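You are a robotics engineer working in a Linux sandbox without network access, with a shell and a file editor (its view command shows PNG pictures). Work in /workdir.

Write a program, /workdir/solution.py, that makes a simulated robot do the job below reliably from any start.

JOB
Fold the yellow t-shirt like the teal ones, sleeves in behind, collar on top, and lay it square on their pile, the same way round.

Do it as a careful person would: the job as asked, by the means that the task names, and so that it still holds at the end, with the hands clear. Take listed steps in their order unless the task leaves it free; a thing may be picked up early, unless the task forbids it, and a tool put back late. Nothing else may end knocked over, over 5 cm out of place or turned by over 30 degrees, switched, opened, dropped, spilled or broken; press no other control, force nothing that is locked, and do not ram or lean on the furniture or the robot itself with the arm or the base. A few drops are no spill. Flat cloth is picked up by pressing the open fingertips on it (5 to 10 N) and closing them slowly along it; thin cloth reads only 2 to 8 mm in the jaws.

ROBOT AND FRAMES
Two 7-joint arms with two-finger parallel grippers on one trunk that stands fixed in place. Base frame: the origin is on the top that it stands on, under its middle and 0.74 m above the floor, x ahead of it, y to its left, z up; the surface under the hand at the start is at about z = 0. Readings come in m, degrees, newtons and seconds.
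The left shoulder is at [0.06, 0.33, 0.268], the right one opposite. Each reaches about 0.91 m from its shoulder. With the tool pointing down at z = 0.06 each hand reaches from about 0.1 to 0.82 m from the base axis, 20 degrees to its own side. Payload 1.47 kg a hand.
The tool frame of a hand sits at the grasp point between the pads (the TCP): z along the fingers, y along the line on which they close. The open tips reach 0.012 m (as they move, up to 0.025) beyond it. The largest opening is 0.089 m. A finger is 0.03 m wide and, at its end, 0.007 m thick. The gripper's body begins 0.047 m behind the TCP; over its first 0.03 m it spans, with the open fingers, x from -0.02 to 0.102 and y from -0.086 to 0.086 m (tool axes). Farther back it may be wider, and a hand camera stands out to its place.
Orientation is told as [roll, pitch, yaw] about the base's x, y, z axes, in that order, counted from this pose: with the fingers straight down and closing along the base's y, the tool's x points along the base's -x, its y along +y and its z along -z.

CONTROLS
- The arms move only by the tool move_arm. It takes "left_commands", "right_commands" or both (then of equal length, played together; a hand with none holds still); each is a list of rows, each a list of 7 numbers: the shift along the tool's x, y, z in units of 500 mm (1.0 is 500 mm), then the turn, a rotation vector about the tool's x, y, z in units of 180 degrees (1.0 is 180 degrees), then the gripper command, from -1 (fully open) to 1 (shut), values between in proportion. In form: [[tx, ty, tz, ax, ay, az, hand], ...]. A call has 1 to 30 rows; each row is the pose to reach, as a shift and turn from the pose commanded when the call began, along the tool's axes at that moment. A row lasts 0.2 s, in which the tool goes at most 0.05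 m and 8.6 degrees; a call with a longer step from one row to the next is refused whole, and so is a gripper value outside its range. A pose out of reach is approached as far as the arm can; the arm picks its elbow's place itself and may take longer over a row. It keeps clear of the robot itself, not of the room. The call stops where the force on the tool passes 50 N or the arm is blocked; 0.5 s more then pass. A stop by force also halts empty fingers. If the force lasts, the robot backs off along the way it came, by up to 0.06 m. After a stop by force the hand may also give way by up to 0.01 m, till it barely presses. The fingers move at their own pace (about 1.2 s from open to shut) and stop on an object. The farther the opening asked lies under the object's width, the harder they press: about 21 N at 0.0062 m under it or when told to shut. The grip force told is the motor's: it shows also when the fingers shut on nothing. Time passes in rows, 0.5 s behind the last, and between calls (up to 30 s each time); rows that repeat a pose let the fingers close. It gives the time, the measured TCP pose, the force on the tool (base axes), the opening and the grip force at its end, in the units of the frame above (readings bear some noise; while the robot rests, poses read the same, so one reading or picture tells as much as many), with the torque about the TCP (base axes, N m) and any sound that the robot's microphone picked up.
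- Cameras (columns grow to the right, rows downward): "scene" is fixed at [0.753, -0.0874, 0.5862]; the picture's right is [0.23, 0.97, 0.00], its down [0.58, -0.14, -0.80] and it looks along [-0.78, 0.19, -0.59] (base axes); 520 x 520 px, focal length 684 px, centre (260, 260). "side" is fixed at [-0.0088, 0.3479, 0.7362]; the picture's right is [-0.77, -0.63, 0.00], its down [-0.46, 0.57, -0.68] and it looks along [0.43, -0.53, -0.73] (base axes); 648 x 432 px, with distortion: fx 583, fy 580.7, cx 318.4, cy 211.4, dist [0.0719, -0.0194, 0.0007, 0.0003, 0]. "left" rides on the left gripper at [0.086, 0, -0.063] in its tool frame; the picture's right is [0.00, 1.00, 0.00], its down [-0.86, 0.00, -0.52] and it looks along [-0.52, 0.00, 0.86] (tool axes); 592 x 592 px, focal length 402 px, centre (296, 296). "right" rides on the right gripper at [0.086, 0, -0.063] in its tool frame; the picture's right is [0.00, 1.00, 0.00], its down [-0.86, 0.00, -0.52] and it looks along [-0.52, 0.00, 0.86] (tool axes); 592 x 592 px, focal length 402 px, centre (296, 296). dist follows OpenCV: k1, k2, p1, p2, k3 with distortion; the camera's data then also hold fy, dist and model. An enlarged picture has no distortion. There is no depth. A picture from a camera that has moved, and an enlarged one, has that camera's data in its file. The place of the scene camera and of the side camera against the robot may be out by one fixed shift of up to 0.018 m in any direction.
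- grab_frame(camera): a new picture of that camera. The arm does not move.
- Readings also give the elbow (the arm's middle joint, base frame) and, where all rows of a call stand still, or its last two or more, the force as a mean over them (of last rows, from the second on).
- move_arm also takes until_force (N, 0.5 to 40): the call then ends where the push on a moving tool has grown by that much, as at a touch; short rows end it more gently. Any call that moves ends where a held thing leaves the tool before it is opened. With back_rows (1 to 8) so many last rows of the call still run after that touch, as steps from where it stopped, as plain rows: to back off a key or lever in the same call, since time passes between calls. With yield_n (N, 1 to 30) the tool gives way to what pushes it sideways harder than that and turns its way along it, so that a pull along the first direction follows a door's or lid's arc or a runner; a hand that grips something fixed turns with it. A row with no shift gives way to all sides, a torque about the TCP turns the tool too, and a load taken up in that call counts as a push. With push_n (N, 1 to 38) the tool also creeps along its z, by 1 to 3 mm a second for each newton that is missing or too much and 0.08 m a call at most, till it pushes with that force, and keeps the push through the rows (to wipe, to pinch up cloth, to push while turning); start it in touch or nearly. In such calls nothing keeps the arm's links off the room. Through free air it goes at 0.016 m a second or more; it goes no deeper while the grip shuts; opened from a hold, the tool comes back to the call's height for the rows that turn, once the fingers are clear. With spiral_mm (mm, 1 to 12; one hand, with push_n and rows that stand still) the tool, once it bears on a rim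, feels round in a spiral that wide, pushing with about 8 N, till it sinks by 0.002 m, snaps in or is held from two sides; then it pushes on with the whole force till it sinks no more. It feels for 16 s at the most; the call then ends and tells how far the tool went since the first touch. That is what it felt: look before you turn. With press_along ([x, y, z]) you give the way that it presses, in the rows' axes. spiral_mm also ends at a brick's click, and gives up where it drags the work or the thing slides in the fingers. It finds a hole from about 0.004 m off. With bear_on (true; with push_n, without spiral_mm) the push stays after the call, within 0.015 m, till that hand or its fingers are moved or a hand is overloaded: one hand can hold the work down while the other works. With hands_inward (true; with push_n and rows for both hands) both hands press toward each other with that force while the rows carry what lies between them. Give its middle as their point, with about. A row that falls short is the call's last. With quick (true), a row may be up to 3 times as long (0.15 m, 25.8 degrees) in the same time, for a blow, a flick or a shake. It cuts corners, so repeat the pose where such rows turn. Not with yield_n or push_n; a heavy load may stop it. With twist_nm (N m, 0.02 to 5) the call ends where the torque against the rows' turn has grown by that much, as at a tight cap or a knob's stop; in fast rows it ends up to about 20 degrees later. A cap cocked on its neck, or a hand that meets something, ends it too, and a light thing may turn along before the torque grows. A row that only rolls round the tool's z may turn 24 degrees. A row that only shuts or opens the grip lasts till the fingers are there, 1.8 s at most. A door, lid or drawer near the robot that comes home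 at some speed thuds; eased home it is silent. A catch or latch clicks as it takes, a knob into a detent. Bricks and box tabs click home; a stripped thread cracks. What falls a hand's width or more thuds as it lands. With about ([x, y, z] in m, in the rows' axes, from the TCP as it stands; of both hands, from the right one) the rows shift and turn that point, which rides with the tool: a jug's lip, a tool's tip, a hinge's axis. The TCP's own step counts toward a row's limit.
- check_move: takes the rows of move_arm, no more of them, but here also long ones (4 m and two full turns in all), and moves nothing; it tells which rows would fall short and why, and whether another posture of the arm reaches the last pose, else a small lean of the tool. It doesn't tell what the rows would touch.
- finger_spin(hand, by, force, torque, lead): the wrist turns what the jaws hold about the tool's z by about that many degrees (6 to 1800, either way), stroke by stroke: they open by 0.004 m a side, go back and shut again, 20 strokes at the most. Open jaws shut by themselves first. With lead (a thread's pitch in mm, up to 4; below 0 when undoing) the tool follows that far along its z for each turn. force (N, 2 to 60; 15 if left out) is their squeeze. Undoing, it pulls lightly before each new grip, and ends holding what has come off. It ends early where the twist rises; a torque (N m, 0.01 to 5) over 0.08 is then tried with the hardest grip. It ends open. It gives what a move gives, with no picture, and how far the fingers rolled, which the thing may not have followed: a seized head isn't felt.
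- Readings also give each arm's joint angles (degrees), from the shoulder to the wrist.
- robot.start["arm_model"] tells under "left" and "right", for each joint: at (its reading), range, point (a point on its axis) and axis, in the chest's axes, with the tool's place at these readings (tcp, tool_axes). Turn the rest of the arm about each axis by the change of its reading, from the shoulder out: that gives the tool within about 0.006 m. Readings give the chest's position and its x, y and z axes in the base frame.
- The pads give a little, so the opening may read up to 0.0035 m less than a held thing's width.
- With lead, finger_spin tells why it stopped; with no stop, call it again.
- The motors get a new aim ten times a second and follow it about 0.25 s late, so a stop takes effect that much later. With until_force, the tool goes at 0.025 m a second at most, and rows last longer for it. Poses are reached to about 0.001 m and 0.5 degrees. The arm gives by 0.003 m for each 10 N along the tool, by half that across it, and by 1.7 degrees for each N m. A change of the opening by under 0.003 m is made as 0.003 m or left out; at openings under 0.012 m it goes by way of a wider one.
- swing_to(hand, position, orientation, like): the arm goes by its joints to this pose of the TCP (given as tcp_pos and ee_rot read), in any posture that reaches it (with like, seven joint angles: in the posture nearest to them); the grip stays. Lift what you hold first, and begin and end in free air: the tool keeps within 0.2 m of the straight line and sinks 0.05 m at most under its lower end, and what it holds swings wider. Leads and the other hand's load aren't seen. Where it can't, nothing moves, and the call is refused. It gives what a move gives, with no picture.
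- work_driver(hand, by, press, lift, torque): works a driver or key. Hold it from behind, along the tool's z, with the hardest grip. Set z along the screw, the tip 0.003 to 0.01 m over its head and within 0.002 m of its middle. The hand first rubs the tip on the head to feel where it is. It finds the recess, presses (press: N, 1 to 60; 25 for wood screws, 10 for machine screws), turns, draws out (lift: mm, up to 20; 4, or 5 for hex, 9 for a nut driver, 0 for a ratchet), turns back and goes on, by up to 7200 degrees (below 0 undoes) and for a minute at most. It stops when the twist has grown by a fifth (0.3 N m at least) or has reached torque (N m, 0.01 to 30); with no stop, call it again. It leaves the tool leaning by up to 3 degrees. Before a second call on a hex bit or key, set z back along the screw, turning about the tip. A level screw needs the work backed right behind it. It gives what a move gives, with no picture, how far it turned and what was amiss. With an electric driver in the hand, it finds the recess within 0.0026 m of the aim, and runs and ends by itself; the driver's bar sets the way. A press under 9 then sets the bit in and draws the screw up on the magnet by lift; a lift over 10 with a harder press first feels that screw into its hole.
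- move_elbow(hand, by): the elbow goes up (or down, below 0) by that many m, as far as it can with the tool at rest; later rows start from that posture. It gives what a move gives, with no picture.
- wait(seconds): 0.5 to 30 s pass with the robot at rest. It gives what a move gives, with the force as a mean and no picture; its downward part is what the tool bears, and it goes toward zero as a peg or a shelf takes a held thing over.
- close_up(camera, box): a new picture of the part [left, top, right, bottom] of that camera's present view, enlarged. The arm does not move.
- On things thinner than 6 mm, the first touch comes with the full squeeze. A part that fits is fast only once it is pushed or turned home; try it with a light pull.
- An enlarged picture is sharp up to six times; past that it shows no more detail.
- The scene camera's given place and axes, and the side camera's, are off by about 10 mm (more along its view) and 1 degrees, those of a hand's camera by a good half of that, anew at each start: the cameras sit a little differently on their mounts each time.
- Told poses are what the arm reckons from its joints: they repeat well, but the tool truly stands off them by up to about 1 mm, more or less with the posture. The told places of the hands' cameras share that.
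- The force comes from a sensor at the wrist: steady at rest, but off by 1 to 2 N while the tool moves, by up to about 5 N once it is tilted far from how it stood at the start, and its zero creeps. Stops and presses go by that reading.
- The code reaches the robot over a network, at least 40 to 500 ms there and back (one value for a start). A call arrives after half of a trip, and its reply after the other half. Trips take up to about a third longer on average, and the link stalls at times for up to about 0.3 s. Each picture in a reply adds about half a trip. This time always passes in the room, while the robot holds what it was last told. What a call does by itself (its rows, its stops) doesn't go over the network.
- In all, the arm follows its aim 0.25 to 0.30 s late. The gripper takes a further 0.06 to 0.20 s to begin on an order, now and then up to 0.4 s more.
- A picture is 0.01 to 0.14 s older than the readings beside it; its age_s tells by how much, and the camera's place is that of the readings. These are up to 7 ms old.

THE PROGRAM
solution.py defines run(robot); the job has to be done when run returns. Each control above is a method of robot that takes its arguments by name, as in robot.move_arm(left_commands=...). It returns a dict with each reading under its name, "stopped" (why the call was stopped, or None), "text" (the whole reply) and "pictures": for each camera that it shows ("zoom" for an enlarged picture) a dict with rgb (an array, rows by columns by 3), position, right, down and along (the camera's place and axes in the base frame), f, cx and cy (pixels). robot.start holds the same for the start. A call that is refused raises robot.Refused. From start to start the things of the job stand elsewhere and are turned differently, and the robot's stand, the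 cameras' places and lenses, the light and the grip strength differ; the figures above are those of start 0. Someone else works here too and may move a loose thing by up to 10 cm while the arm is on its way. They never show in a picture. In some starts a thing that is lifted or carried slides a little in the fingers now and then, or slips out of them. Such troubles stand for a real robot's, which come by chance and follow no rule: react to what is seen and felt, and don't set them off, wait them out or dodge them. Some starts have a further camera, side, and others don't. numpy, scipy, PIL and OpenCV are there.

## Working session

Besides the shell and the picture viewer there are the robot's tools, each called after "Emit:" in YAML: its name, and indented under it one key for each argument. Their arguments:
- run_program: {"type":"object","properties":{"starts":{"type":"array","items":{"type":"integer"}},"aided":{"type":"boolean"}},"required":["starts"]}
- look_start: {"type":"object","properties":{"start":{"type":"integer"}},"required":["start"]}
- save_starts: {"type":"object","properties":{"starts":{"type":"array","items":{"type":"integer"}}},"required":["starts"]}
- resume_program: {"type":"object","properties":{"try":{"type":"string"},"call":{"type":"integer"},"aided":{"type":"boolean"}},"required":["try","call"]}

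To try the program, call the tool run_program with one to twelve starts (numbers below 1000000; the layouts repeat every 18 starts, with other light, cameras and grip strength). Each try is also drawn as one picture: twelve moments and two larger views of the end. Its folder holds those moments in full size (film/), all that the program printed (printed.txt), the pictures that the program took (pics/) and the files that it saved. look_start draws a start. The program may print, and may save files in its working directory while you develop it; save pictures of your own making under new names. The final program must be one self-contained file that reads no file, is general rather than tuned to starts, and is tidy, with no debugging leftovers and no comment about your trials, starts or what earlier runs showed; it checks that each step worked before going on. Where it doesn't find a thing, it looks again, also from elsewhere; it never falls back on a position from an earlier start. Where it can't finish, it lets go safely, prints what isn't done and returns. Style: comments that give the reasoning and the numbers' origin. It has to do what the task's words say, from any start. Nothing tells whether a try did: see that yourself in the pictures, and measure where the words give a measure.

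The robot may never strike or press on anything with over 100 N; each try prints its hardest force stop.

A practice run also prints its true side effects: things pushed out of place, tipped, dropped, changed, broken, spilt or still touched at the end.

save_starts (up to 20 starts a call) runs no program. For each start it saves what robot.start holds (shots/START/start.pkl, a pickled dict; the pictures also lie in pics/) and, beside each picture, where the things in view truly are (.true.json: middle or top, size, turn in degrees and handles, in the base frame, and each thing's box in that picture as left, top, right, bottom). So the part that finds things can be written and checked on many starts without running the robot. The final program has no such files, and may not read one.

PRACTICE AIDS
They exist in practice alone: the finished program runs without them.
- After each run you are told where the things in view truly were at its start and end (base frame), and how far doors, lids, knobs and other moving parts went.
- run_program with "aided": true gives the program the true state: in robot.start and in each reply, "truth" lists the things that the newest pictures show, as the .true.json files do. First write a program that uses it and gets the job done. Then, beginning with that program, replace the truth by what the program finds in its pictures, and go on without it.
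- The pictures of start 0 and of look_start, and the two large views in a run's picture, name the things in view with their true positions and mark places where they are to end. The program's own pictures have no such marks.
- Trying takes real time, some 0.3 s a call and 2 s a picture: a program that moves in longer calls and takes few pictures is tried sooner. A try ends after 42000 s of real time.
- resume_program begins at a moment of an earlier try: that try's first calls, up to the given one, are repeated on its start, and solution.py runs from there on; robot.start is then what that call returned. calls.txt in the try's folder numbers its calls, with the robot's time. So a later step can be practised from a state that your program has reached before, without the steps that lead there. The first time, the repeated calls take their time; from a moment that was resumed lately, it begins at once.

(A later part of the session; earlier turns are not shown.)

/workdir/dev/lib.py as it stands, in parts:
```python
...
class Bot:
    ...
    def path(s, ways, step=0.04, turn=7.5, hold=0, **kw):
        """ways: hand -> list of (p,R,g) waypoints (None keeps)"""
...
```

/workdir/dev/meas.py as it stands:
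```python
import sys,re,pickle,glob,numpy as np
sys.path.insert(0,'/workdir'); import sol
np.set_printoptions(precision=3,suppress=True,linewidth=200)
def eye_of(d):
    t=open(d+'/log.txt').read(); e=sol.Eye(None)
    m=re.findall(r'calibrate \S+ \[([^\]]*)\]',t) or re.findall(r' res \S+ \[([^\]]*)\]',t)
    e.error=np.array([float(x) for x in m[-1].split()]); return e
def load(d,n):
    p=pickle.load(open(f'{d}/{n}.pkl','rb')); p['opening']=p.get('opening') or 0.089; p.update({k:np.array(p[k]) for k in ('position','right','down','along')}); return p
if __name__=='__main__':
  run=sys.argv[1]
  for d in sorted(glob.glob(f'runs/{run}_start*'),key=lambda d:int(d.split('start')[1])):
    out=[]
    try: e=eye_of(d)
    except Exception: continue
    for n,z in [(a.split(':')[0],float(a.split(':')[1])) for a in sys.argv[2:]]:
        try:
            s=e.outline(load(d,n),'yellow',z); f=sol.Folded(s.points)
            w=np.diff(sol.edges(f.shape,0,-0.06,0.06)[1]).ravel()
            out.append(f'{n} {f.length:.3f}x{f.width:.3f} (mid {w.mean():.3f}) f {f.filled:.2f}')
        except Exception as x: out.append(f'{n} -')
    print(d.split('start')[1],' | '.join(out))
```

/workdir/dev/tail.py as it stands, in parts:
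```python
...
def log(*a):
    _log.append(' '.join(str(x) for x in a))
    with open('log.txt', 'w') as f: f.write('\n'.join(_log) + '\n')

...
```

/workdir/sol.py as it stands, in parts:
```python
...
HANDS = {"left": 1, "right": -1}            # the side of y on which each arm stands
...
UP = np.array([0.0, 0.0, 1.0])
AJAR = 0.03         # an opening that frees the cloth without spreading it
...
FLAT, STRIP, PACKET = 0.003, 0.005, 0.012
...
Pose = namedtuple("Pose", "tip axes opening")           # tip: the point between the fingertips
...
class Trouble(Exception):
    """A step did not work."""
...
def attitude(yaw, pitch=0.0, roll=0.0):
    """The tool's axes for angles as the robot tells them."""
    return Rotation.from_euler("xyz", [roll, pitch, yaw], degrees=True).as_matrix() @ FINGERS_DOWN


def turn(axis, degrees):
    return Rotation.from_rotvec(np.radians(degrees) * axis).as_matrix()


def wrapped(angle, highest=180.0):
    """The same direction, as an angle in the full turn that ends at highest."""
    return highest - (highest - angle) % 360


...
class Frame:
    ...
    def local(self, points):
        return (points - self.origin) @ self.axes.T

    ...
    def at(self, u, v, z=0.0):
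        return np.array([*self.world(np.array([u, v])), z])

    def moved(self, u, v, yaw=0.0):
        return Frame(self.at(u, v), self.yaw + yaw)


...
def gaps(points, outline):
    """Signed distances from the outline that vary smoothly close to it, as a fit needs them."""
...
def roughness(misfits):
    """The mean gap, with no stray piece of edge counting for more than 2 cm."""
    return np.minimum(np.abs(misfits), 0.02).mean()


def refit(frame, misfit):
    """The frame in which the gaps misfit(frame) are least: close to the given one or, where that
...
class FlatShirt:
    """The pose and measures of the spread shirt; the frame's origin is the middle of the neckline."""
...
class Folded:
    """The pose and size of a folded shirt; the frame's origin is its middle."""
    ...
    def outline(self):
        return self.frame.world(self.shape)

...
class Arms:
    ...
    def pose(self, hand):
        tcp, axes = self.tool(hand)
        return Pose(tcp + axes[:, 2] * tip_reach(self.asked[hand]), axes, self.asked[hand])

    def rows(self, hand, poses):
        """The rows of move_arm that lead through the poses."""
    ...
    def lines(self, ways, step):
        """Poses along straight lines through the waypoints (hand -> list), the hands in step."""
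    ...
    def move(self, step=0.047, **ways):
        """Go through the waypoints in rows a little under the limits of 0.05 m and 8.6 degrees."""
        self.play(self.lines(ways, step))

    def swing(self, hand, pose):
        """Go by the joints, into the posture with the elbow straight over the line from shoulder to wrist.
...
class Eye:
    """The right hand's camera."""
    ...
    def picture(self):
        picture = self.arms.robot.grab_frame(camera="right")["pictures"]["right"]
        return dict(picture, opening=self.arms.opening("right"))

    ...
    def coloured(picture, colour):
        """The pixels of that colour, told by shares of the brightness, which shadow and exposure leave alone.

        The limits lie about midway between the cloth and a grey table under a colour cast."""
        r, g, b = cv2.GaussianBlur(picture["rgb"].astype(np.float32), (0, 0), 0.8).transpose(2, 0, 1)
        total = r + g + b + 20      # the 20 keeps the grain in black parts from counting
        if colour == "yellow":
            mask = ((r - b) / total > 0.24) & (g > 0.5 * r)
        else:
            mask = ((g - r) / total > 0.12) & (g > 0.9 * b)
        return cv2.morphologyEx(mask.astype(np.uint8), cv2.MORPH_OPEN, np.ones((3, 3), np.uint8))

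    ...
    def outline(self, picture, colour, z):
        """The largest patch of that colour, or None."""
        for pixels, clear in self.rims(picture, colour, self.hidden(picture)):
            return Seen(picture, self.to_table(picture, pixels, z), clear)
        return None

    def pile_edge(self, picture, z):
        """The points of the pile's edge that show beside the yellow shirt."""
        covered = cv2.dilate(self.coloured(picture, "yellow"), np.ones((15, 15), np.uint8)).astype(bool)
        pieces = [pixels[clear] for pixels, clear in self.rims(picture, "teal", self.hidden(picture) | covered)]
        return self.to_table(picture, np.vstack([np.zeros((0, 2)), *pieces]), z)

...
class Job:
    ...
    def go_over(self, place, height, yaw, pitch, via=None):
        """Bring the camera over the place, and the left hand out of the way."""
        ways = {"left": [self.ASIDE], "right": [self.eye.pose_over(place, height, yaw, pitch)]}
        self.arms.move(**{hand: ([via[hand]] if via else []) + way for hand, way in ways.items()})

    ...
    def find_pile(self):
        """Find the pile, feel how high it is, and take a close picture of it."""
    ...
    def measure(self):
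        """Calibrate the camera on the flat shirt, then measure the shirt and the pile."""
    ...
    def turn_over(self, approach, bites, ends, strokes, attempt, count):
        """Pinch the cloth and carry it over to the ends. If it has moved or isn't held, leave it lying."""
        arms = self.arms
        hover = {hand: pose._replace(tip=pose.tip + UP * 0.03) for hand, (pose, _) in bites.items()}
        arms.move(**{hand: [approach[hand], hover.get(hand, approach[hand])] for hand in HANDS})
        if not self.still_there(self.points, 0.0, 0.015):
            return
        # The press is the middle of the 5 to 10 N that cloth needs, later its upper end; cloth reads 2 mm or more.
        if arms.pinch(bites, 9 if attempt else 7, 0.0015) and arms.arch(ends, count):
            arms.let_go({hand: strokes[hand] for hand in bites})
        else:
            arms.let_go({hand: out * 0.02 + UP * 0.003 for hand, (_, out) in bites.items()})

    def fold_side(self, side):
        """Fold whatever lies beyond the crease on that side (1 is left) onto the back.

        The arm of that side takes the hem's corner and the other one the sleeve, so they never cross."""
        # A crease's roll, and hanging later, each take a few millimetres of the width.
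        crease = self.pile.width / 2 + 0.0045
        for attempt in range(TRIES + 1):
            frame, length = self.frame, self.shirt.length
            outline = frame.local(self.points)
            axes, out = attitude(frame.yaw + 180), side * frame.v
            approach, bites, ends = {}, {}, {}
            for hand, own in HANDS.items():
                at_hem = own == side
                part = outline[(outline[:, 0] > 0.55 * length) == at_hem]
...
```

```bash
cd /workdir; python3 - <<'E'
s=open('sol.py').read()
s=s.replace('''        arms.move(**{hand: [approach[hand], hover.get(hand, approach[hand])] for hand in HANDS})
''','''        # The right hand goes first, as it stands in the way after looking.
        for hand in ("right", "left"):
            arms.swing(hand, approach[hand])
        arms.move(**{hand: [approach[hand], hover.get(hand, approach[hand])] for hand in HANDS})
''')
s=s.replace("crease = self.pile.width / 2 + 0.0045","crease = self.pile.width / 2 + K.get('crease', 0.0015)")
open('sol.py','w').write(s)
E
cat > dev/x8.py <<'E'
def probe(self, approach, bites, ends, strokes, attempt, count):
    arms = self.arms; r = arms.robot
    hover = {hand: pose._replace(tip=pose.tip + UP * 0.04) for hand, (pose, _) in bites.items()}
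    for hand in ("right", "left"): arms.swing(hand, approach[hand])
    arms.move(**{hand: [approach[hand], hover.get(hand, approach[hand])] for hand in HANDS})
    side = 1 if bites['left'][1][1] > 0 else -1
    hand = 'right' if side > 0 else 'left'; pose, out = bites[hand]; f = self.frame
    alts = {'plain': pose, 'yaw10': pose._replace(axes=turn(UP, -side * 10) @ pose.axes), 'yaw20': pose._replace(axes=turn(UP, -side * 20) @ pose.axes),
            'lean10': pose._replace(axes=turn(f.v, 10) @ pose.axes), 'roll10': pose._replace(axes=turn(f.u, side * 10) @ pose.axes),
            'shift2': pose._replace(tip=pose.tip + f.u * 0.02 - out * 0.012), 'deep': pose._replace(tip=pose.tip - UP * 0.01)}
    for k, p in alts.items():
        res = r.r.check_move(**{hand + '_commands': arms.rows(hand, arms.lines({hand: [p]}, 0.015)[hand])})
        log('CHECK', side, k, {a: b for a, b in res.items() if a not in ('pictures', 'truth')} if k == 'plain' else res['text'][:300])
    up = {h: e._replace(tip=e.tip + UP * 0.035, opening=0.04) for h, e in ends.items()}
    arms.move(**{h: [hover[h]._replace(tip=(hover[h].tip + up[h].tip) / 2 + UP * 0.06), up[h], up[h]._replace(tip=up[h].tip + UP * 0.08)] for h in up})
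    raise Trouble('next')
Job.turn_over = probe
def _run(robot):
    job = Job(robot); job.find_pile(); job.measure()
    for side in (1, -1):
        try: job.fold_side(side)
        except Trouble as e: pass
        frame = job.frame
        via = {hand: Pose(frame.at(0.35 if own == side else 0.13, own * 0.14, 0.12), attitude(frame.yaw + 180), AJAR) for hand, own in HANDS.items()}
        job.go_over(frame.at(0.23, 0.0), 0.47, frame.yaw - 180, 20, via)
E
cat sol.py dev/tail.py dev/x8.py > solution.py; python3 -c "import ast;ast.parse(open('solution.py').read())"
```

```text
(no output)
```

Emit:
run_program:
  starts: [13,17,11]
  aided: true

```text
start 13: the program ran to its end; ended at 57 s after 39 calls; force stops 0; side effects: none; picture: runs/008_start13/film.png
truly, at the start (base frame, m): yellow t-shirt middle [0.255, 0.021, 0.002], its own corners (two of the hem, then the upper outer ends) [[0.417, 0.217, 0.002], [0.491, -0.075, 0.003], [0.213, -0.227, 0.003], [0.101, 0.219, 0.003]], the middle of its top edge [0.081, -0.023, 0.002], 100% lying open; folded teal t-shirt middle [0.326, -0.374, 0.03], turned 67.0 degrees; folded teal t-shirt middle [0.323, -0.376, 0.01], turned 64.0 degrees; shelf pin box middle [0.39, 0.505, 0.009], turned 174.0 degrees
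truly, at the end (base frame, m): yellow t-shirt middle [0.255, 0.021, 0.002], its own corners (two of the hem, then the upper outer ends) [[0.417, 0.217, 0.002], [0.491, -0.075, 0.003], [0.213, -0.227, 0.003], [0.101, 0.219, 0.003]], the middle of its top edge [0.081, -0.023, 0.002], 100% lying open; shelf pin box middle [0.39, 0.505, 0.009], turned 174.0 degrees; wax tin middle [0.25, 0.57, 0.009], turned 78.0 degrees; brown mailer left lid wing middle [0.215, 0.69, 0.002], turned to 0.0 degrees (shut 90.0, open 0.0)
truly, parts that move: brown mailer left lid wing turns from 90 (shut) to 0 (open) degrees: 0 at the start, 0 to 0 on the way, 0 at the end

start 17: the program ran to its end; ended at 52 s after 39 calls; force stops 0; side effects: none; picture: runs/008_start17/film.png
truly, at the start (base frame, m): yellow t-shirt middle [0.301, 0.096, 0.002], its own corners (two of the hem, then the upper outer ends) [[0.531, 0.205, 0.002], [0.474, -0.091, 0.003], [0.158, -0.111, 0.003], [0.246, 0.341, 0.003]], the middle of its top edge [0.125, 0.13, 0.002], 100% lying open; folded teal t-shirt middle [0.443, -0.353, 0.03], turned 101.0 degrees; folded teal t-shirt middle [0.439, -0.362, 0.01], turned 98.0 degrees
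truly, at the end (base frame, m): yellow t-shirt middle [0.301, 0.096, 0.002], its own corners (two of the hem, then the upper outer ends) [[0.531, 0.205, 0.002], [0.474, -0.091, 0.003], [0.158, -0.111, 0.003], [0.246, 0.341, 0.003]], the middle of its top edge [0.125, 0.13, 0.002], 100% lying open

start 11: the program ran to its end; ended at 56 s after 39 calls; force stops 0; side effects: none; picture: runs/008_start11/film.png
truly, at the start (base frame, m): yellow t-shirt middle [0.284, 0.055, 0.002], its own corners (two of the hem, then the upper outer ends) [[0.465, 0.234, 0.002], [0.509, -0.063, 0.003], [0.218, -0.187, 0.003], [0.15, 0.268, 0.003]], the middle of its top edge [0.106, 0.029, 0.002], 100% lying open; folded teal t-shirt middle [0.333, -0.353, 0.03], turned 107.0 degrees; folded teal t-shirt middle [0.33, -0.363, 0.01], turned 104.0 degrees
truly, at the end (base frame, m): yellow t-shirt middle [0.284, 0.055, 0.002], its own corners (two of the hem, then the upper outer ends) [[0.465, 0.234, 0.002], [0.509, -0.063, 0.003], [0.218, -0.187, 0.003], [0.15, 0.268, 0.003]], the middle of its top edge [0.106, 0.029, 0.002], 100% lying open
```

```bash
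cd /workdir; sed -n '/== fold_side/,$p' runs/008_start13/log.txt | cut -c1-520 | sed 's/F \[[^]]*\]//'; for s in 17 11; do echo; sed -n '/== fold_side/,$p' runs/008_start$s/log.txt | grep -E "^ +[lr] |REF|!!|plain" | sed 's/F \[[^]]*\]//' | cut -c1-170 | head -22; done
```

```text
== fold_side after call 15
16 swing_to t=30.1 {} 
      r [0.2311, -0.0687, 0.1428] [0.0, 0.1, -165.8]  op 0.0888 j [25.9, -28.1, 31.2, 154.9, 18.2, 50.9, 28.2]
17 swing_to t=31.7 {} 
      l [0.404, 0.1794, 0.1342] [0.0, 0.1, -166.0]  op 0.0296 j [-2.8, -11.2, 26.4, 144.4, 6.8, 45.7, 32.4]
18 move_arm t=35.2 {} 
      l [0.3989, 0.2006, 0.0669] [0.1, 0.1, -166.0]  op 0.0424 j [0.0, -2.8, 21.2, 150.7, 2.0, 31.8, 33.5]
      r [0.1367, 0.2018, 0.0684] [0.0, 0.0, -165.9]  op 0.0432 j [44.2, 32.0, 41.3, 110.8, -28.2, 47.7, 86.7]
CHECK 1 plain {'stopped': None, 'text': 'right hand would fall short: row 2, 3 (row 2: the arm would meet the other arm; short by 0.007 m and 0.0 degrees; no clear posture reaches the last pose from here; it does with the tool turned by [15.0, 4.0, 0.0] degrees about the base axes)', 'right hand would fall short': 'row 2, 3 (row 2: the arm would meet the other arm; short by 0.007 m and 0.0 degrees; no clear posture reaches the last pose from here; it does with the tool turned by [15.0, 4.0, 0.0] degrees about the b
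CHECK 1 yaw10 right hand would fall short: row 3, 4 (row 3: the arm would meet the other arm; short by 0.011 m and 3.0 degrees; no clear posture reaches the last pose from here; it does with the tool turned by [15.0, 1.0, 0.0] degrees about the base axes)
CHECK 1 yaw20 right hand would fall short: row 3, 4 (row 3: the arm would meet the other arm; short by 0.011 m and 5.0 degrees; no clear posture reaches the last pose from here; it does with the tool turned by [15.0, -2.0, 0.0] degrees about the base axes)
CHECK 1 lean10 every row is in reach
CHECK 1 roll10 every row is in reach
CHECK 1 shift2 every row is in reach
CHECK 1 deep right hand would fall short: row 3, 4 (row 3: the arm would meet the other arm; short by 0.012 m and 0.0 degrees; no clear posture reaches the last pose from here; it does with the tool turned by [15.0, 4.0, 0.0] degrees about the base axes)
19 move_arm t=39.9 {} 
      l [0.4212, 0.1165, 0.1526] [-0.1, -0.1, -165.7]  op 0.0396 j [4.4, -4.1, 26.0, 134.3, 2.3, 49.5, 43.2]
      r [0.1878, -0.0002, 0.1525] [0.0, -0.2, -165.8]  op 0.0404 j [25.9, -21.9, 42.0, 146.5, 18.7, 51.7, 39.8]
  !! fold_side Trouble('next')
20 move_arm t=42.9 {} 
      l [0.3797, 0.3408, 0.2248] [0.1, -0.1, -179.8]  op 0.0296 j [-3.4, -29.5, 1.2, 144.9, 0.7, 64.6, -2.4]
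      r [0.2503, 0.0175, 0.3814] [0.1, 20.0, -165.8]  op 0.0888 j [19.0, -34.8, 37.0, 121.2, 7.9, 72.0, 38.0]
== fold_side after call 20
21 swing_to t=45.0 {} 
      r [0.4628, -0.0515, 0.1216] [-0.1, -0.1, -165.8]  op 0.0888 j [51.3, 12.1, -17.3, 121.2, 5.0, 47.3, 16.8]
22 swing_to t=47.0 {} 
      l [0.1915, 0.0855, 0.1544] [-0.1, 0.2, -165.9]  op 0.0296 j [23.1, -42.3, 38.2, 158.7, 28.5, 60.1, 52.3]
23 move_arm t=49.4 {} 
      l [0.2374, -0.2071, 0.0661] [-0.2, -0.5, -165.9]  op 0.0424 j [33.3, 39.5, 45.0, 102.7, -33.7, 52.6, 107.2]
      r [0.4682, -0.0716, 0.0669] [0.1, -0.3, -165.8]  op 0.0428 j [48.5, 17.4, -16.4, 124.7, 7.7, 39.1, 12.6]
CHECK -1 plain {'stopped': None, 'text': 'every row is in reach', 'every row is in reach': ''}
CHECK -1 yaw10 every row is in reach
CHECK -1 yaw20 every row is in reach
CHECK -1 lean10 every row is in reach
CHECK -1 roll10 every row is in reach
CHECK -1 shift2 every row is in reach
CHECK -1 deep every row is in reach
24 move_arm t=53.4 {} 
      l [0.1834, 0.0069, 0.1568] [0.5, 0.6, -165.8]  op 0.0396 j [17.4, -29.3, 50.3, 147.5, 26.9, 54.7, 61.9]
      r [0.4459, 0.0112, 0.1525] [-0.1, 0.3, -166.0]  op 0.0396 j [54.2, 13.4, -13.5, 113.7, 3.8, 53.1, 24.8]
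  !! fold_side Trouble('next')
25 move_arm t=56.5 {} 
      l [0.3808, 0.3402, 0.2235] [-0.3, -0.5, -179.8]  op 0.0296 j [2.8, -28.9, -4.0, 144.6, -2.4, 64.7, 0.6]
      r [0.2506, 0.0191, 0.3821] [0.0, 20.0, -165.9]  op 0.0888 j [61.2, -25.4, 7.2, 120.7, -13.6, 73.0, 56.7]
wall 106.37228679656982

      r [0.239, 0.0252, 0.1424] [0.0, 0.0, 168.8]  op 0.0887 j [59.2, -6.7, 4.0, 139.5, 0.7, 47.2, 73.9]
      l [0.5024, 0.1757, 0.1343] [-0.1, -0.2, 168.8]  op 0.0304 j [15.1, 6.8, 4.3, 125.2, -0.7, 48.2, 8.6]
      l [0.5075, 0.1954, 0.0675] [0.3, 0.2, 168.8]  op 0.0432 j [17.6, 13.9, -1.0, 128.9, 0.9, 37.1, 4.8]
      r [0.2713, 0.3201, 0.0676] [-0.2, 0.0, 168.8]  op 0.0429 j [69.6, 53.4, 4.1, 63.7, -3.7, 62.8, 84.9]
CHECK 1 plain {'stopped': None, 'text': 'every row is in reach', 'every row is in reach': ''}
      l [0.4901, 0.1132, 0.1518] [-0.3, -0.1, 168.9]  op 0.0403 j [23.8, 7.5, 3.1, 121.1, -0.8, 51.7, 16.3]
      r [0.2282, 0.1049, 0.152] [0.4, 0.0, 168.8]  op 0.0397 j [63.1, 4.9, 5.8, 124.3, -0.7, 51.2, 80.6]
  !! fold_side Trouble('next')
      l [0.3797, 0.3404, 0.2241] [0.5, 0.2, -179.8]  op 0.0304 j [8.0, -30.0, -9.0, 145.2, -4.5, 64.4, 2.3]
      r [0.2949, 0.0959, 0.3819] [-0.2, 20.0, 168.9]  op 0.0887 j [58.3, -1.9, 12.0, 96.8, -19.5, 82.3, 83.6]
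      r [0.458, -0.0565, 0.1224] [0.0, 0.0, 169.0]  op 0.0887 j [47.0, 10.5, -12.8, 122.9, 3.2, 46.9, 43.2]
      l [0.27, 0.182, 0.1546] [-0.2, -0.1, 168.8]  op 0.0304 j [-5.1, -49.8, 39.6, 161.5, 32.4, 64.8, -3.3]
      l [0.1893, -0.1014, 0.0673] [0.3, 0.2, 168.8]  op 0.0432 j [-36.9, -34.2, 108.5, 129.6, 45.8, 47.9, 29.6]
      r [0.4526, -0.0781, 0.0666] [0.1, -0.1, 169.0]  op 0.0429 j [45.3, 14.4, -12.6, 128.7, 5.1, 37.5, 40.0]
CHECK -1 plain {'stopped': None, 'text': 'every row is in reach', 'every row is in reach': ''}
      l [0.2301, 0.1105, 0.1571] [0.0, -0.1, 168.8]  op 0.0403 j [4.2, -48.2, 46.0, 157.5, 36.2, 65.3, 10.6]
      r [0.4698, 0.0044, 0.1526] [-0.3, -0.1, 168.4]  op 0.0397 j [48.5, 15.7, -10.2, 110.2, 3.8, 54.2, 48.1]
  !! fold_side Trouble('next')
      l [0.3799, 0.3408, 0.2255] [0.0, 0.2, -179.8]  op 0.0293 j [-25.6, -31.9, 20.7, 144.8, 11.9, 65.7, -12.4]
      r [0.2944, 0.0965, 0.3808] [0.1, 20.2, 169.1]  op 0.0887 j [60.1, -1.6, 10.5, 96.6, -19.9, 82.5, 83.7]

      r [0.2478, -0.0323, 0.1419] [-0.2, -0.1, -171.5]  op 0.0888 j [55.9, -15.7, 1.8, 148.4, 0.9, 47.2, 48.4]
      l [0.4455, 0.1978, 0.1343] [-0.1, 0.2, -171.6]  op 0.03 j [16.6, -4.1, 2.4, 138.3, 0.0, 45.7, 27.4]
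      l [0.4414, 0.217, 0.0667] [0.2, -0.2, -171.6]  op 0.0429 j [15.2, 3.4, 1.2, 143.4, 0.4, 33.4, 24.4]
      r [0.1787, 0.2538, 0.0656] [0.2, 0.1, -171.7]  op 0.0429 j [69.2, 35.5, 11.1, 95.8, -8.7, 49.7, 75.7]
CHECK 1 plain {'stopped': None, 'text': 'every row is in reach', 'every row is in reach': ''}
      l [0.4539, 0.1344, 0.1528] [0.0, -0.1, -171.5]  op 0.04 j [20.0, 0.0, 6.4, 130.1, 0.0, 50.0, 34.9]
      r [0.2107, 0.0392, 0.1526] [0.1, 0.0, -171.5]  op 0.0396 j [56.3, -7.7, 11.4, 138.5, 1.9, 49.2, 57.9]
  !! fold_side Trouble('next')
      l [0.3799, 0.3399, 0.2241] [-0.1, 0.2, -179.9]  op 0.03 j [11.0, -30.2, -11.3, 145.1, -6.4, 64.6, 4.0]
      r [0.2769, 0.0515, 0.3818] [-0.3, 20.1, -171.6]  op 0.0884 j [51.9, -17.2, 14.3, 113.3, -13.1, 72.7, 60.4]
      r [0.4795, -0.036, 0.1216] [0.0, 0.0, -171.5]  op 0.0884 j [35.7, 15.3, -0.7, 116.1, 0.3, 48.6, 26.3]
      l [0.2243, 0.1266, 0.1536] [0.1, 0.0, -171.5]  op 0.03 j [10.2, -48.7, 40.2, 161.0, 32.7, 64.0, 32.2]
      l [0.2428, -0.1689, 0.0667] [-0.1, 0.0, -171.5]  op 0.0429 j [-61.9, -38.0, 126.0, 111.2, 39.4, 51.7, 52.2]
      r [0.4851, -0.0574, 0.0666] [0.0, 0.0, -171.5]  op 0.0433 j [33.8, 19.9, -1.1, 120.0, 0.7, 40.1, 23.7]
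CHECK -1 plain {'stopped': None, 'text': 'every row is in reach', 'every row is in reach': ''}
      l [0.2108, 0.048, 0.1567] [-0.1, -0.1, -171.5]  op 0.04 j [10.3, -36.6, 49.6, 151.0, 32.0, 59.1, 44.4]
      r [0.4705, 0.0271, 0.1524] [0.1, 0.1, -171.5]  op 0.04 j [39.6, 18.3, 1.6, 106.3, -0.8, 55.3, 33.1]
  !! fold_side Trouble('next')
      l [0.3804, 0.3388, 0.2251] [0.1, 0.3, 179.8]  op 0.03 j [-8.3, -29.8, 5.9, 145.1, 3.3, 64.4, -4.8]
      r [0.2775, 0.0534, 0.3819] [-0.2, 19.8, -171.7]  op 0.0888 j [45.4, -17.1, 19.7, 112.6, -11.1, 72.6, 58.9]
```

```bash
cd /workdir; cat > dev/fp.py <<'E'
import sys; sys.path.insert(0,'dev')
from meas import *
from sol import *
for s in (18,22,23,24,28,30,32):
    d=f'runs/007_start{s}'; e=eye_of(d); top=0.04
    pile=Folded(e.outline(load(d,'v1'),'teal',top-0.01).points)
    for f in sorted(glob.glob(d+'/e*.pkl')):
        p=load(d,f[-6:-4]); edge=e.pile_edge(p,top-0.01)[::3]; low=e.pile_edge(p,0.01)[::3]
        def m1(fr): return gaps(fr.local(edge),pile.shape)
        def m2(fr):
            a,b=gaps(fr.local(edge),pile.shape),gaps(fr.local(low),pile.shape)
            return np.where(np.abs(a)<np.abs(b),a,b)
        out=f'{s} {f[-6:-4]} n {len(edge)}'
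        for m in (m1,m2):
            fr=refit(pile.frame,m)
            out+=f' | rough {roughness(m(pile.frame)):.4f} refit {pile.frame.local(fr.origin)} {wrapped(fr.yaw-pile.frame.yaw):.1f} {roughness(m(fr)):.4f}'
            out+=' moved: '+' '.join(f'{roughness(m(pile.frame.moved(*x))):.4f}' for x in ((.015,0),(-.015,0),(0,.015),(0,-.015)))
        print(out)
E
python3 dev/fp.py
```

```text
18 e0 n 180 | rough 0.0037 refit [-0.001 -0.005] -0.4 0.0021 moved: 0.0103 0.0100 0.0117 0.0069 | rough 0.0037 refit [-0.001 -0.005] -0.5 0.0019 moved: 0.0069 0.0099 0.0113 0.0064
22 e0 n 142 | rough 0.0025 refit [ 0.001 -0.004] -0.0 0.0014 moved: 0.0084 0.0110 0.0101 0.0068 | rough 0.0025 refit [ 0.001 -0.004] -0.2 0.0013 moved: 0.0043 0.0110 0.0090 0.0062
23 e0 n 176 | rough 0.0041 refit [-0.001 -0.006] -0.3 0.0023 moved: 0.0102 0.0104 0.0123 0.0071 | rough 0.0041 refit [-0.001 -0.006] -0.4 0.0022 moved: 0.0068 0.0103 0.0117 0.0065
24 e0 n 168 | rough 0.0039 refit [-0.001 -0.007] -0.5 0.0015 moved: 0.0107 0.0101 0.0123 0.0055 | rough 0.0037 refit [-0.001 -0.007] -0.5 0.0013 moved: 0.0076 0.0098 0.0117 0.0050
24 e1 n 171 | rough 0.0037 refit [-0.    -0.006] -0.6 0.0015 moved: 0.0106 0.0101 0.0121 0.0058 | rough 0.0036 refit [-0.    -0.006] -0.7 0.0014 moved: 0.0076 0.0098 0.0116 0.0054
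28 e0 n 266 | rough 0.0078 refit [-0.    -0.005] -0.4 0.0070 moved: 0.0121 0.0126 0.0113 0.0107 | rough 0.0078 refit [-0.    -0.005] -0.5 0.0069 moved: 0.0098 0.0123 0.0109 0.0102
28 e1 n 204 | rough 0.0066 refit [ 0.    -0.005] -0.7 0.0060 moved: 0.0108 0.0102 0.0109 0.0107 | rough 0.0066 refit [ 0.001 -0.005] -0.8 0.0059 moved: 0.0108 0.0081 0.0103 0.0096
28 e2 n 176 | rough 0.0078 refit [ 0.012 -0.04 ] 22.2 0.0106 moved: 0.0138 0.0155 0.0095 0.0098 | rough 0.0075 refit [ 0.014 -0.03 ] 25.3 0.0092 moved: 0.0108 0.0148 0.0087 0.0095
28 e3 n 68 | rough 0.0011 refit [0.001 0.001] 0.1 0.0009 moved: 0.0094 0.0099 0.0072 0.0076 | rough 0.0011 refit [0.001 0.001] 0.1 0.0009 moved: 0.0094 0.0038 0.0029 0.0076
30 e0 n 182 | rough 0.0033 refit [-0.001 -0.006] -0.3 0.0015 moved: 0.0095 0.0095 0.0123 0.0063 | rough 0.0033 refit [-0.001 -0.006] -0.4 0.0014 moved: 0.0063 0.0095 0.0111 0.0057
30 e1 n 183 | rough 0.0034 refit [-0.001 -0.006] -0.5 0.0015 moved: 0.0100 0.0093 0.0123 0.0062 | rough 0.0034 refit [-0.001 -0.006] -0.4 0.0014 moved: 0.0070 0.0092 0.0113 0.0056
30 e2 n 173 | rough 0.0038 refit [-0.001 -0.006] -0.9 0.0011 moved: 0.0106 0.0104 0.0121 0.0055 | rough 0.0038 refit [-0.001 -0.007] -0.9 0.0010 moved: 0.0074 0.0102 0.0121 0.0048
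32 e0 n 197 | rough 0.0033 refit [-0.001 -0.006] -0.3 0.0015 moved: 0.0103 0.0091 0.0122 0.0064 | rough 0.0033 refit [-0.001 -0.006] -0.3 0.0014 moved: 0.0073 0.0088 0.0113 0.0057
```

```bash
cd /workdir; python3 - <<'E'
import sys; sys.path.insert(0,'dev')
from meas import *
from sol import *
ims=[]
for s,n in ((28,'e0'),(28,'e2'),(28,'v1'),(28,'v0')):
    d=f'runs/007_start{s}'; p=load(d,n); im=p['rgb'].copy()
    m=Eye.coloured(p,'teal'); im[cv2.morphologyEx(m,cv2.MORPH_GRADIENT,np.ones((3,3),np.uint8))>0]=(255,0,0)
    r,g,b=cv2.GaussianBlur(p['rgb'].astype(np.float32),(0,0),.8).transpose(2,0,1); q=(g-r)/(r+g+b+20)
    ims.append(np.vstack([cv2.resize(im,(400,400)),cv2.resize(cv2.applyColorMap(np.clip(q/0.3*255,0,255).astype(np.uint8),cv2.COLORMAP_JET)[:,:,::-1],(400,400))]))
cv2.imwrite('view/a.png',np.hstack(ims)[:,:,::-1])
import glob
for f in sorted(glob.glob('runs/00[78]_start*/v1.pkl')):
    p=load(f[:-7],'v1'); m=Eye.coloured(p,'teal')>0
    r,g,b=cv2.GaussianBlur(p['rgb'].astype(np.float32),(0,0),.8).transpose(2,0,1); q=(g-r)/(r+g+b+20)
    print(f[5:-7],np.percentile(q[m],[5,50,95]),np.percentile(q[~m],[50,95,99]))
E
```

```text
007_start18 [0.148 0.168 0.186] [-0.019 -0.013 -0.008]
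007_start19 [0.145 0.166 0.184] [-0.024 -0.019 -0.005]
007_start22 [0.147 0.168 0.186] [-0.025 -0.02  -0.015]
007_start23 [0.147 0.167 0.185] [-0.023 -0.019 -0.01 ]
007_start24 [0.145 0.166 0.185] [-0.029 -0.024 -0.013]
007_start28 [0.166 0.185 0.202] [0.004 0.008 0.013]
007_start29 [0.152 0.172 0.189] [-0.017 -0.013 -0.005]
007_start30 [0.146 0.167 0.186] [-0.026 -0.021 -0.008]
007_start31 [0.144 0.165 0.183] [-0.028 -0.024 -0.016]
007_start32 [0.152 0.173 0.19 ] [-0.017 -0.013 -0.01 ]
007_start34 [0.155 0.176 0.194] [-0.014 -0.009 -0.   ]
007_start35 [0.132 0.151 0.169] [-0.042 -0.037 -0.003]
008_start11 [0.139 0.16  0.178] [-0.03  -0.024 -0.016]
008_start13 [0.149 0.17  0.187] [-0.02  -0.016 -0.012]
008_start17 [0.148 0.168 0.185] [-0.022 -0.018 -0.01 ]
```

View /workdir/view/a.png

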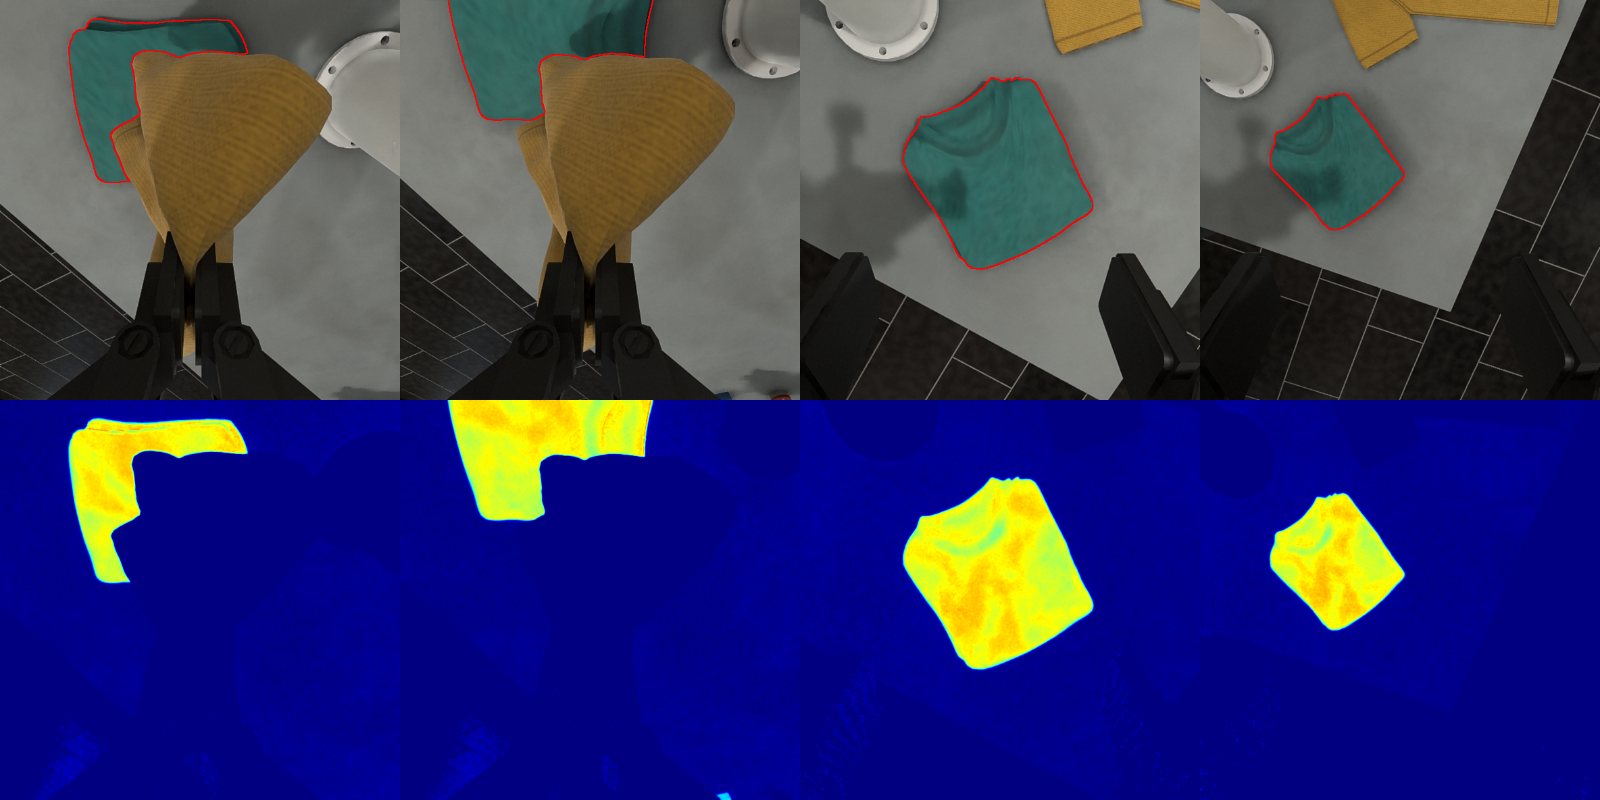

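```bash
cd /workdir; python3 - <<'E'
import sys; sys.path.insert(0,'dev')
from meas import *
from sol import *
import glob
def qs(p):
    r,g,b=cv2.GaussianBlur(p['rgb'].astype(np.float32),(0,0),.8).transpose(2,0,1); t=r+g+b+20
    return (r-b)/t,(g-r)/t,g/np.maximum(r,1),g/np.maximum(b,1)
for f in sorted(glob.glob('runs/00[678]_start*')):
    out=f[5:]
    for n in ('a3','e0' if '007' in f else 'c0'):
        try: p=load(f,n)
        except: continue
        y,t,gr,gb=qs(p); m=cv2.erode((y>0.15).astype(np.uint8),np.ones((7,7),np.uint8))>0; o=cv2.erode((y<0.15).astype(np.uint8),np.ones((9,9),np.uint8))>0
        out+=f' | {n} yellow {np.percentile(y[m],[0.5,50,99])} g/r {np.percentile(gr[m],[1,99])} rest {np.percentile(y[o],[50,99])}'
    print(out)
E
```

```text
006_start0 | a3 yellow [0.232 0.341 0.358] g/r [0.652 0.719] rest [0.044 0.114] | c0 yellow [0.271 0.344 0.382] g/r [0.653 0.722] rest [0.044 0.092]
006_start1 | a3 yellow [0.256 0.358 0.368] g/r [0.63 0.7 ] rest [0.06 0.13] | c0 yellow [0.301 0.361 0.404] g/r [0.638 0.708] rest [0.059 0.108]
006_start10 | a3 yellow [0.222 0.325 0.339] g/r [0.679 0.751] rest [0.029 0.094] | c0 yellow [0.274 0.333 0.371] g/r [0.673 0.748] rest [0.029 0.078]
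006_start12 | a3 yellow [0.23  0.344 0.36 ] g/r [0.652 0.725] rest [0.044 0.112] | c0 yellow [0.273 0.347 0.39 ] g/r [0.664 0.732] rest [0.043 0.083]
006_start15 | a3 yellow [0.254 0.359 0.376] g/r [0.636 0.701] rest [0.067 0.132] | c0 yellow [0.306 0.364 0.401] g/r [0.636 0.703] rest [0.067 0.118]
006_start17 | a3 yellow [0.237 0.344 0.358] g/r [0.642 0.706] rest [0.043 0.105] | c0 yellow [0.28  0.346 0.38 ] g/r [0.652 0.712] rest [0.042 0.071]
006_start2 | a3 yellow [0.233 0.338 0.359] g/r [0.626 0.727] rest [0.048 0.111] | c0 yellow [0.296 0.345 0.386] g/r [0.655 0.728] rest [0.048 0.097]
006_start3 | a3 yellow [0.237 0.358 0.373] g/r [0.63  0.694] rest [0.061 0.127] | c0 yellow [0.239 0.363 0.397] g/r [0.638 0.701] rest [0.061 0.112]
006_start4 | a3 yellow [0.226 0.334 0.351] g/r [0.659 0.732] rest [0.035 0.106] | c0 yellow [0.277 0.339 0.382] g/r [0.663 0.731] rest [0.035 0.081]
006_start7 | a3 yellow [0.244 0.347 0.359] g/r [0.659 0.7  ] rest [0.049 0.117] | c0 yellow [0.286 0.347 0.395] g/r [0.634 0.714] rest [0.047 0.092]
006_start8 | a3 yellow [0.239 0.342 0.35 ] g/r [0.665 0.724] rest [0.049 0.112] | c0 yellow [0.287 0.345 0.376] g/r [0.668 0.728] rest [0.048 0.087]
006_start9 | a3 yellow [0.237 0.341 0.352] g/r [0.647 0.709] rest [0.047 0.113] | c0 yellow [0.285 0.347 0.381] g/r [0.643 0.709] rest [0.048 0.093]
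007_start18 | a3 yellow [0.224 0.334 0.353] g/r [0.649 0.723] rest [0.035 0.099] | e0 yellow [0.209 0.317 0.346] g/r [0.666 0.754] rest [0.038 0.109]
007_start19 | a3 yellow [0.245 0.346 0.358] g/r [0.647 0.709] rest [0.052 0.119]
007_start22 | a3 yellow [0.25  0.353 0.369] g/r [0.634 0.716] rest [0.068 0.121] | e0 yellow [0.187 0.339 0.372] g/r [0.59 0.75] rest [0.071 0.13 ]
007_start23 | a3 yellow [0.239 0.346 0.358] g/r [0.627 0.708] rest [0.049 0.115] | e0 yellow [0.176 0.332 0.35 ] g/r [0.596 0.742] rest [0.051 0.128]
007_start24 | a3 yellow [0.247 0.357 0.375] g/r [0.589 0.696] rest [0.062 0.127] | e0 yellow [0.187 0.335 0.417] g/r [0.564 0.728] rest [0.063 0.125]
007_start28 | a3 yellow [0.204 0.311 0.324] g/r [0.692 0.769] rest [0.01  0.074] | e0 yellow [0.195 0.289 0.324] g/r [0.734 0.808] rest [0.012 0.067]
007_start29 | a3 yellow [0.242 0.341 0.351] g/r [0.654 0.722] rest [0.045 0.114]
007_start30 | a3 yellow [0.252 0.356 0.371] g/r [0.624 0.71 ] rest [0.064 0.113] | e0 yellow [0.191 0.339 0.409] g/r [0.547 0.749] rest [0.066 0.128]
007_start31 | a3 yellow [0.241 0.356 0.373] g/r [0.619 0.699] rest [0.062 0.117]
007_start32 | a3 yellow [0.237 0.346 0.364] g/r [0.653 0.721] rest [0.051 0.116] | e0 yellow [0.225 0.322 0.364] g/r [0.637 0.75 ] rest [0.053 0.121]
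007_start34 | a3 yellow [0.228 0.337 0.347] g/r [0.646 0.724] rest [0.039 0.104]
007_start35 | a3 yellow [0.177 0.362 0.372] g/r [0.606 0.672] rest [0.069 0.122]
008_start11 | a3 yellow [0.246 0.348 0.365] g/r [0.625 0.706] rest [0.055 0.121]
008_start13 | a3 yellow [0.241 0.342 0.355] g/r [0.635 0.723] rest [0.05  0.109]
008_start17 | a3 yellow [0.236 0.339 0.352] g/r [0.648 0.716] rest [0.043 0.098]
```

```bash
cd /workdir; cp sol.py dev/sol_007.py; python3 - <<'E'
s=open('sol.py').read()
a=s.index('        """The pixels of that colour, told by shares'); b=s.index('        return cv2.morphologyEx(mask.astype')
s=s[:a]+'''        """The pixels of that colour, told by shares of the brightness, which shadow and exposure leave alone."""
        r, g, b = cv2.GaussianBlur(picture["rgb"].astype(np.float32), (0, 0), 0.8).transpose(2, 0, 1)
        total = r + g + b + 20      # the 20 keeps the grain in black parts from counting
        yellow, teal = (r - b) / total, (g - r) / total
        # The grey table shows the colour cast. The cloth's shares lie 0.30 and 0.19 over the table's;
        # the limits are a little over half of that, as the cloth also tints the table beside it.
        table = (np.abs(yellow) < 0.13) & (np.abs(teal) < 0.08) & (total > 150)
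        if colour == "yellow":
            mask = (yellow > np.median(np.append(yellow[table], 0)) + 0.17) & (g > 0.5 * r)
        else:
            mask = (teal > np.median(np.append(teal[table], 0)) + 0.1) & (g > 0.9 * b)
'''+s[b:]
open('sol.py','w').write(s)
E
python3 dev/fp.py | cut -c1-130; python3 dev/meas.py 007 c0:0.012 h0:0.053 | grep -v "c0 -"; python3 - <<'E'
import sys; sys.path.insert(0,'dev')
from meas import *
from sol import *
ims=[]
for d in sorted(glob.glob('runs/00[78]_start*')):
    e=eye_of(d); P=Folded(e.outline(load(d,'v1'),'teal',0.03).points); S=FlatShirt(e.outline(load(d,'a3'),'yellow',FLAT).points)
    print(d[5:],f'{P.length:.4f} {P.width:.4f} {P.filled:.2f} {P.frame.origin} {P.frame.yaw:.1f} | {S.length:.4f} {S.collar:.4f} {S.lopsided:.4f}')
for s,n,c in ((28,'e0','yellow'),(24,'e0','yellow'),(30,'h0','yellow'),(22,'h0','yellow'),(35,'v1','teal'),(35,'a3','yellow'),(30,'m3','yellow'),(24,'m2','yellow')):
    d=f'runs/007_start{s}'; p=load(d,n); im=p['rgb'].copy()
    m=Eye.coloured(p,c); im[cv2.morphologyEx(m,cv2.MORPH_GRADIENT,np.ones((2,2),np.uint8))>0]=(255,0,255)
    ims.append(cv2.resize(im,(400,400),interpolation=cv2.INTER_AREA))
cv2.imwrite('view/a.png',np.vstack([np.hstack(ims[:4]),np.hstack(ims[4:])])[:,:,::-1])
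E
```

```text
18 e0 n 174 | rough 0.0030 refit [-0.    -0.005] -0.6 0.0014 moved: 0.0099 0.0097 0.0118 0.0065 | rough 0.0030 refit [-0.    -0.00
22 e0 n 143 | rough 0.0025 refit [ 0.001 -0.004] -0.1 0.0015 moved: 0.0083 0.0110 0.0101 0.0070 | rough 0.0025 refit [ 0.001 -0.00
23 e0 n 167 | rough 0.0030 refit [-0.001 -0.006] -0.4 0.0013 moved: 0.0094 0.0097 0.0118 0.0066 | rough 0.0030 refit [-0.001 -0.00
24 e0 n 169 | rough 0.0038 refit [-0.001 -0.007] -0.6 0.0015 moved: 0.0106 0.0101 0.0121 0.0057 | rough 0.0036 refit [-0.001 -0.00
24 e1 n 173 | rough 0.0036 refit [-0.    -0.006] -0.8 0.0016 moved: 0.0103 0.0101 0.0120 0.0061 | rough 0.0035 refit [ 0.    -0.00
28 e0 n 178 | rough 0.0029 refit [-0.    -0.005] -0.4 0.0013 moved: 0.0095 0.0096 0.0118 0.0067 | rough 0.0029 refit [-0.    -0.00
28 e1 n 144 | rough 0.0035 refit [ 0.001 -0.005] -0.7 0.0013 moved: 0.0084 0.0088 0.0145 0.0078 | rough 0.0035 refit [ 0.001 -0.00
28 e2 n 101 | rough 0.0007 refit [0.    0.001] -0.9 0.0004 moved: 0.0119 0.0131 0.0032 0.0046 | rough 0.0007 refit [0.    0.001] -
28 e3 n 65 | rough 0.0010 refit [0.001 0.001] 0.2 0.0008 moved: 0.0097 0.0101 0.0069 0.0076 | rough 0.0010 refit [0.001 0.001] 0.2
30 e0 n 184 | rough 0.0032 refit [-0.001 -0.006] -0.4 0.0016 moved: 0.0093 0.0094 0.0122 0.0066 | rough 0.0031 refit [-0.001 -0.00
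30 e1 n 185 | rough 0.0033 refit [-0.001 -0.006] -0.6 0.0015 moved: 0.0098 0.0093 0.0122 0.0064 | rough 0.0032 refit [-0.001 -0.00
30 e2 n 170 | rough 0.0034 refit [-0.001 -0.006] -1.0 0.0008 moved: 0.0105 0.0101 0.0121 0.0055 | rough 0.0034 refit [-0.001 -0.00
32 e0 n 197 | rough 0.0032 refit [-0.001 -0.005] -0.4 0.0015 moved: 0.0102 0.0090 0.0121 0.0065 | rough 0.0032 refit [-0.001 -0.00
18 c0 0.198x0.193 (mid 0.182) f 0.87 | h0 0.200x0.171 (mid 0.168) f 0.88
22 c0 0.198x0.198 (mid 0.186) f 0.86 | h0 0.175x0.206 (mid 0.187) f 0.82
23 c0 0.193x0.186 (mid 0.180) f 0.90 | h0 0.201x0.179 (mid 0.173) f 0.86
24 c0 0.198x0.195 (mid 0.185) f 0.88 | h0 0.216x0.169 (mid 0.163) f 0.81
28 c0 0.198x0.196 (mid 0.187) f 0.88 | h0 0.210x0.172 (mid 0.168) f 0.86
30 c0 0.199x0.193 (mid 0.186) f 0.89 | h0 0.211x0.168 (mid 0.158) f 0.82
32 c0 0.190x0.191 (mid 0.181) f 0.87 | h0 0.205x0.182 (mid 0.175) f 0.83
007_start18 0.1914 0.1723 0.91 [ 0.427 -0.343] 3.6 | 0.3839 0.0138 0.0005
007_start19 0.1894 0.1712 0.91 [ 0.426 -0.417] -14.5 | 0.3820 0.0132 0.0007
007_start22 0.1924 0.1729 0.90 [ 0.344 -0.474] -8.8 | 0.3839 0.0137 0.0013
007_start23 0.1909 0.1718 0.90 [ 0.292 -0.363] 27.0 | 0.3834 0.0132 0.0006
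007_start24 0.1911 0.1721 0.91 [ 0.284 -0.433] 2.6 | 0.3836 0.0127 0.0007
007_start28 0.1917 0.1724 0.91 [ 0.271 -0.433] -31.2 | 0.3839 0.0137 0.0007
007_start29 0.1904 0.1717 0.91 [ 0.333 -0.352] 16.2 | 0.3822 0.0131 0.0007
007_start30 0.1907 0.1720 0.91 [ 0.376 -0.366] -4.3 | 0.3829 0.0133 0.0005
007_start31 0.1915 0.1724 0.91 [ 0.327 -0.374] -23.6 | 0.3840 0.0133 0.0005
007_start32 0.1907 0.1718 0.91 [ 0.383 -0.359] 5.3 | 0.3830 0.0133 0.0006
007_start34 0.1903 0.1712 0.91 [ 0.404 -0.391] -31.6 | 0.3819 0.0131 0.0007
007_start35 0.1908 0.1722 0.91 [ 0.442 -0.35 ] 10.8 | 0.3833 0.0133 0.0006
008_start11 0.1903 0.1709 0.91 [ 0.333 -0.351] 16.0 | 0.3820 0.0138 0.0011
008_start13 0.1911 0.1719 0.91 [ 0.329 -0.375] -23.7 | 0.3827 0.0134 0.0007
008_start17 0.1908 0.1719 0.91 [ 0.443 -0.352] 10.1 | 0.3829 0.0134 0.0005
```

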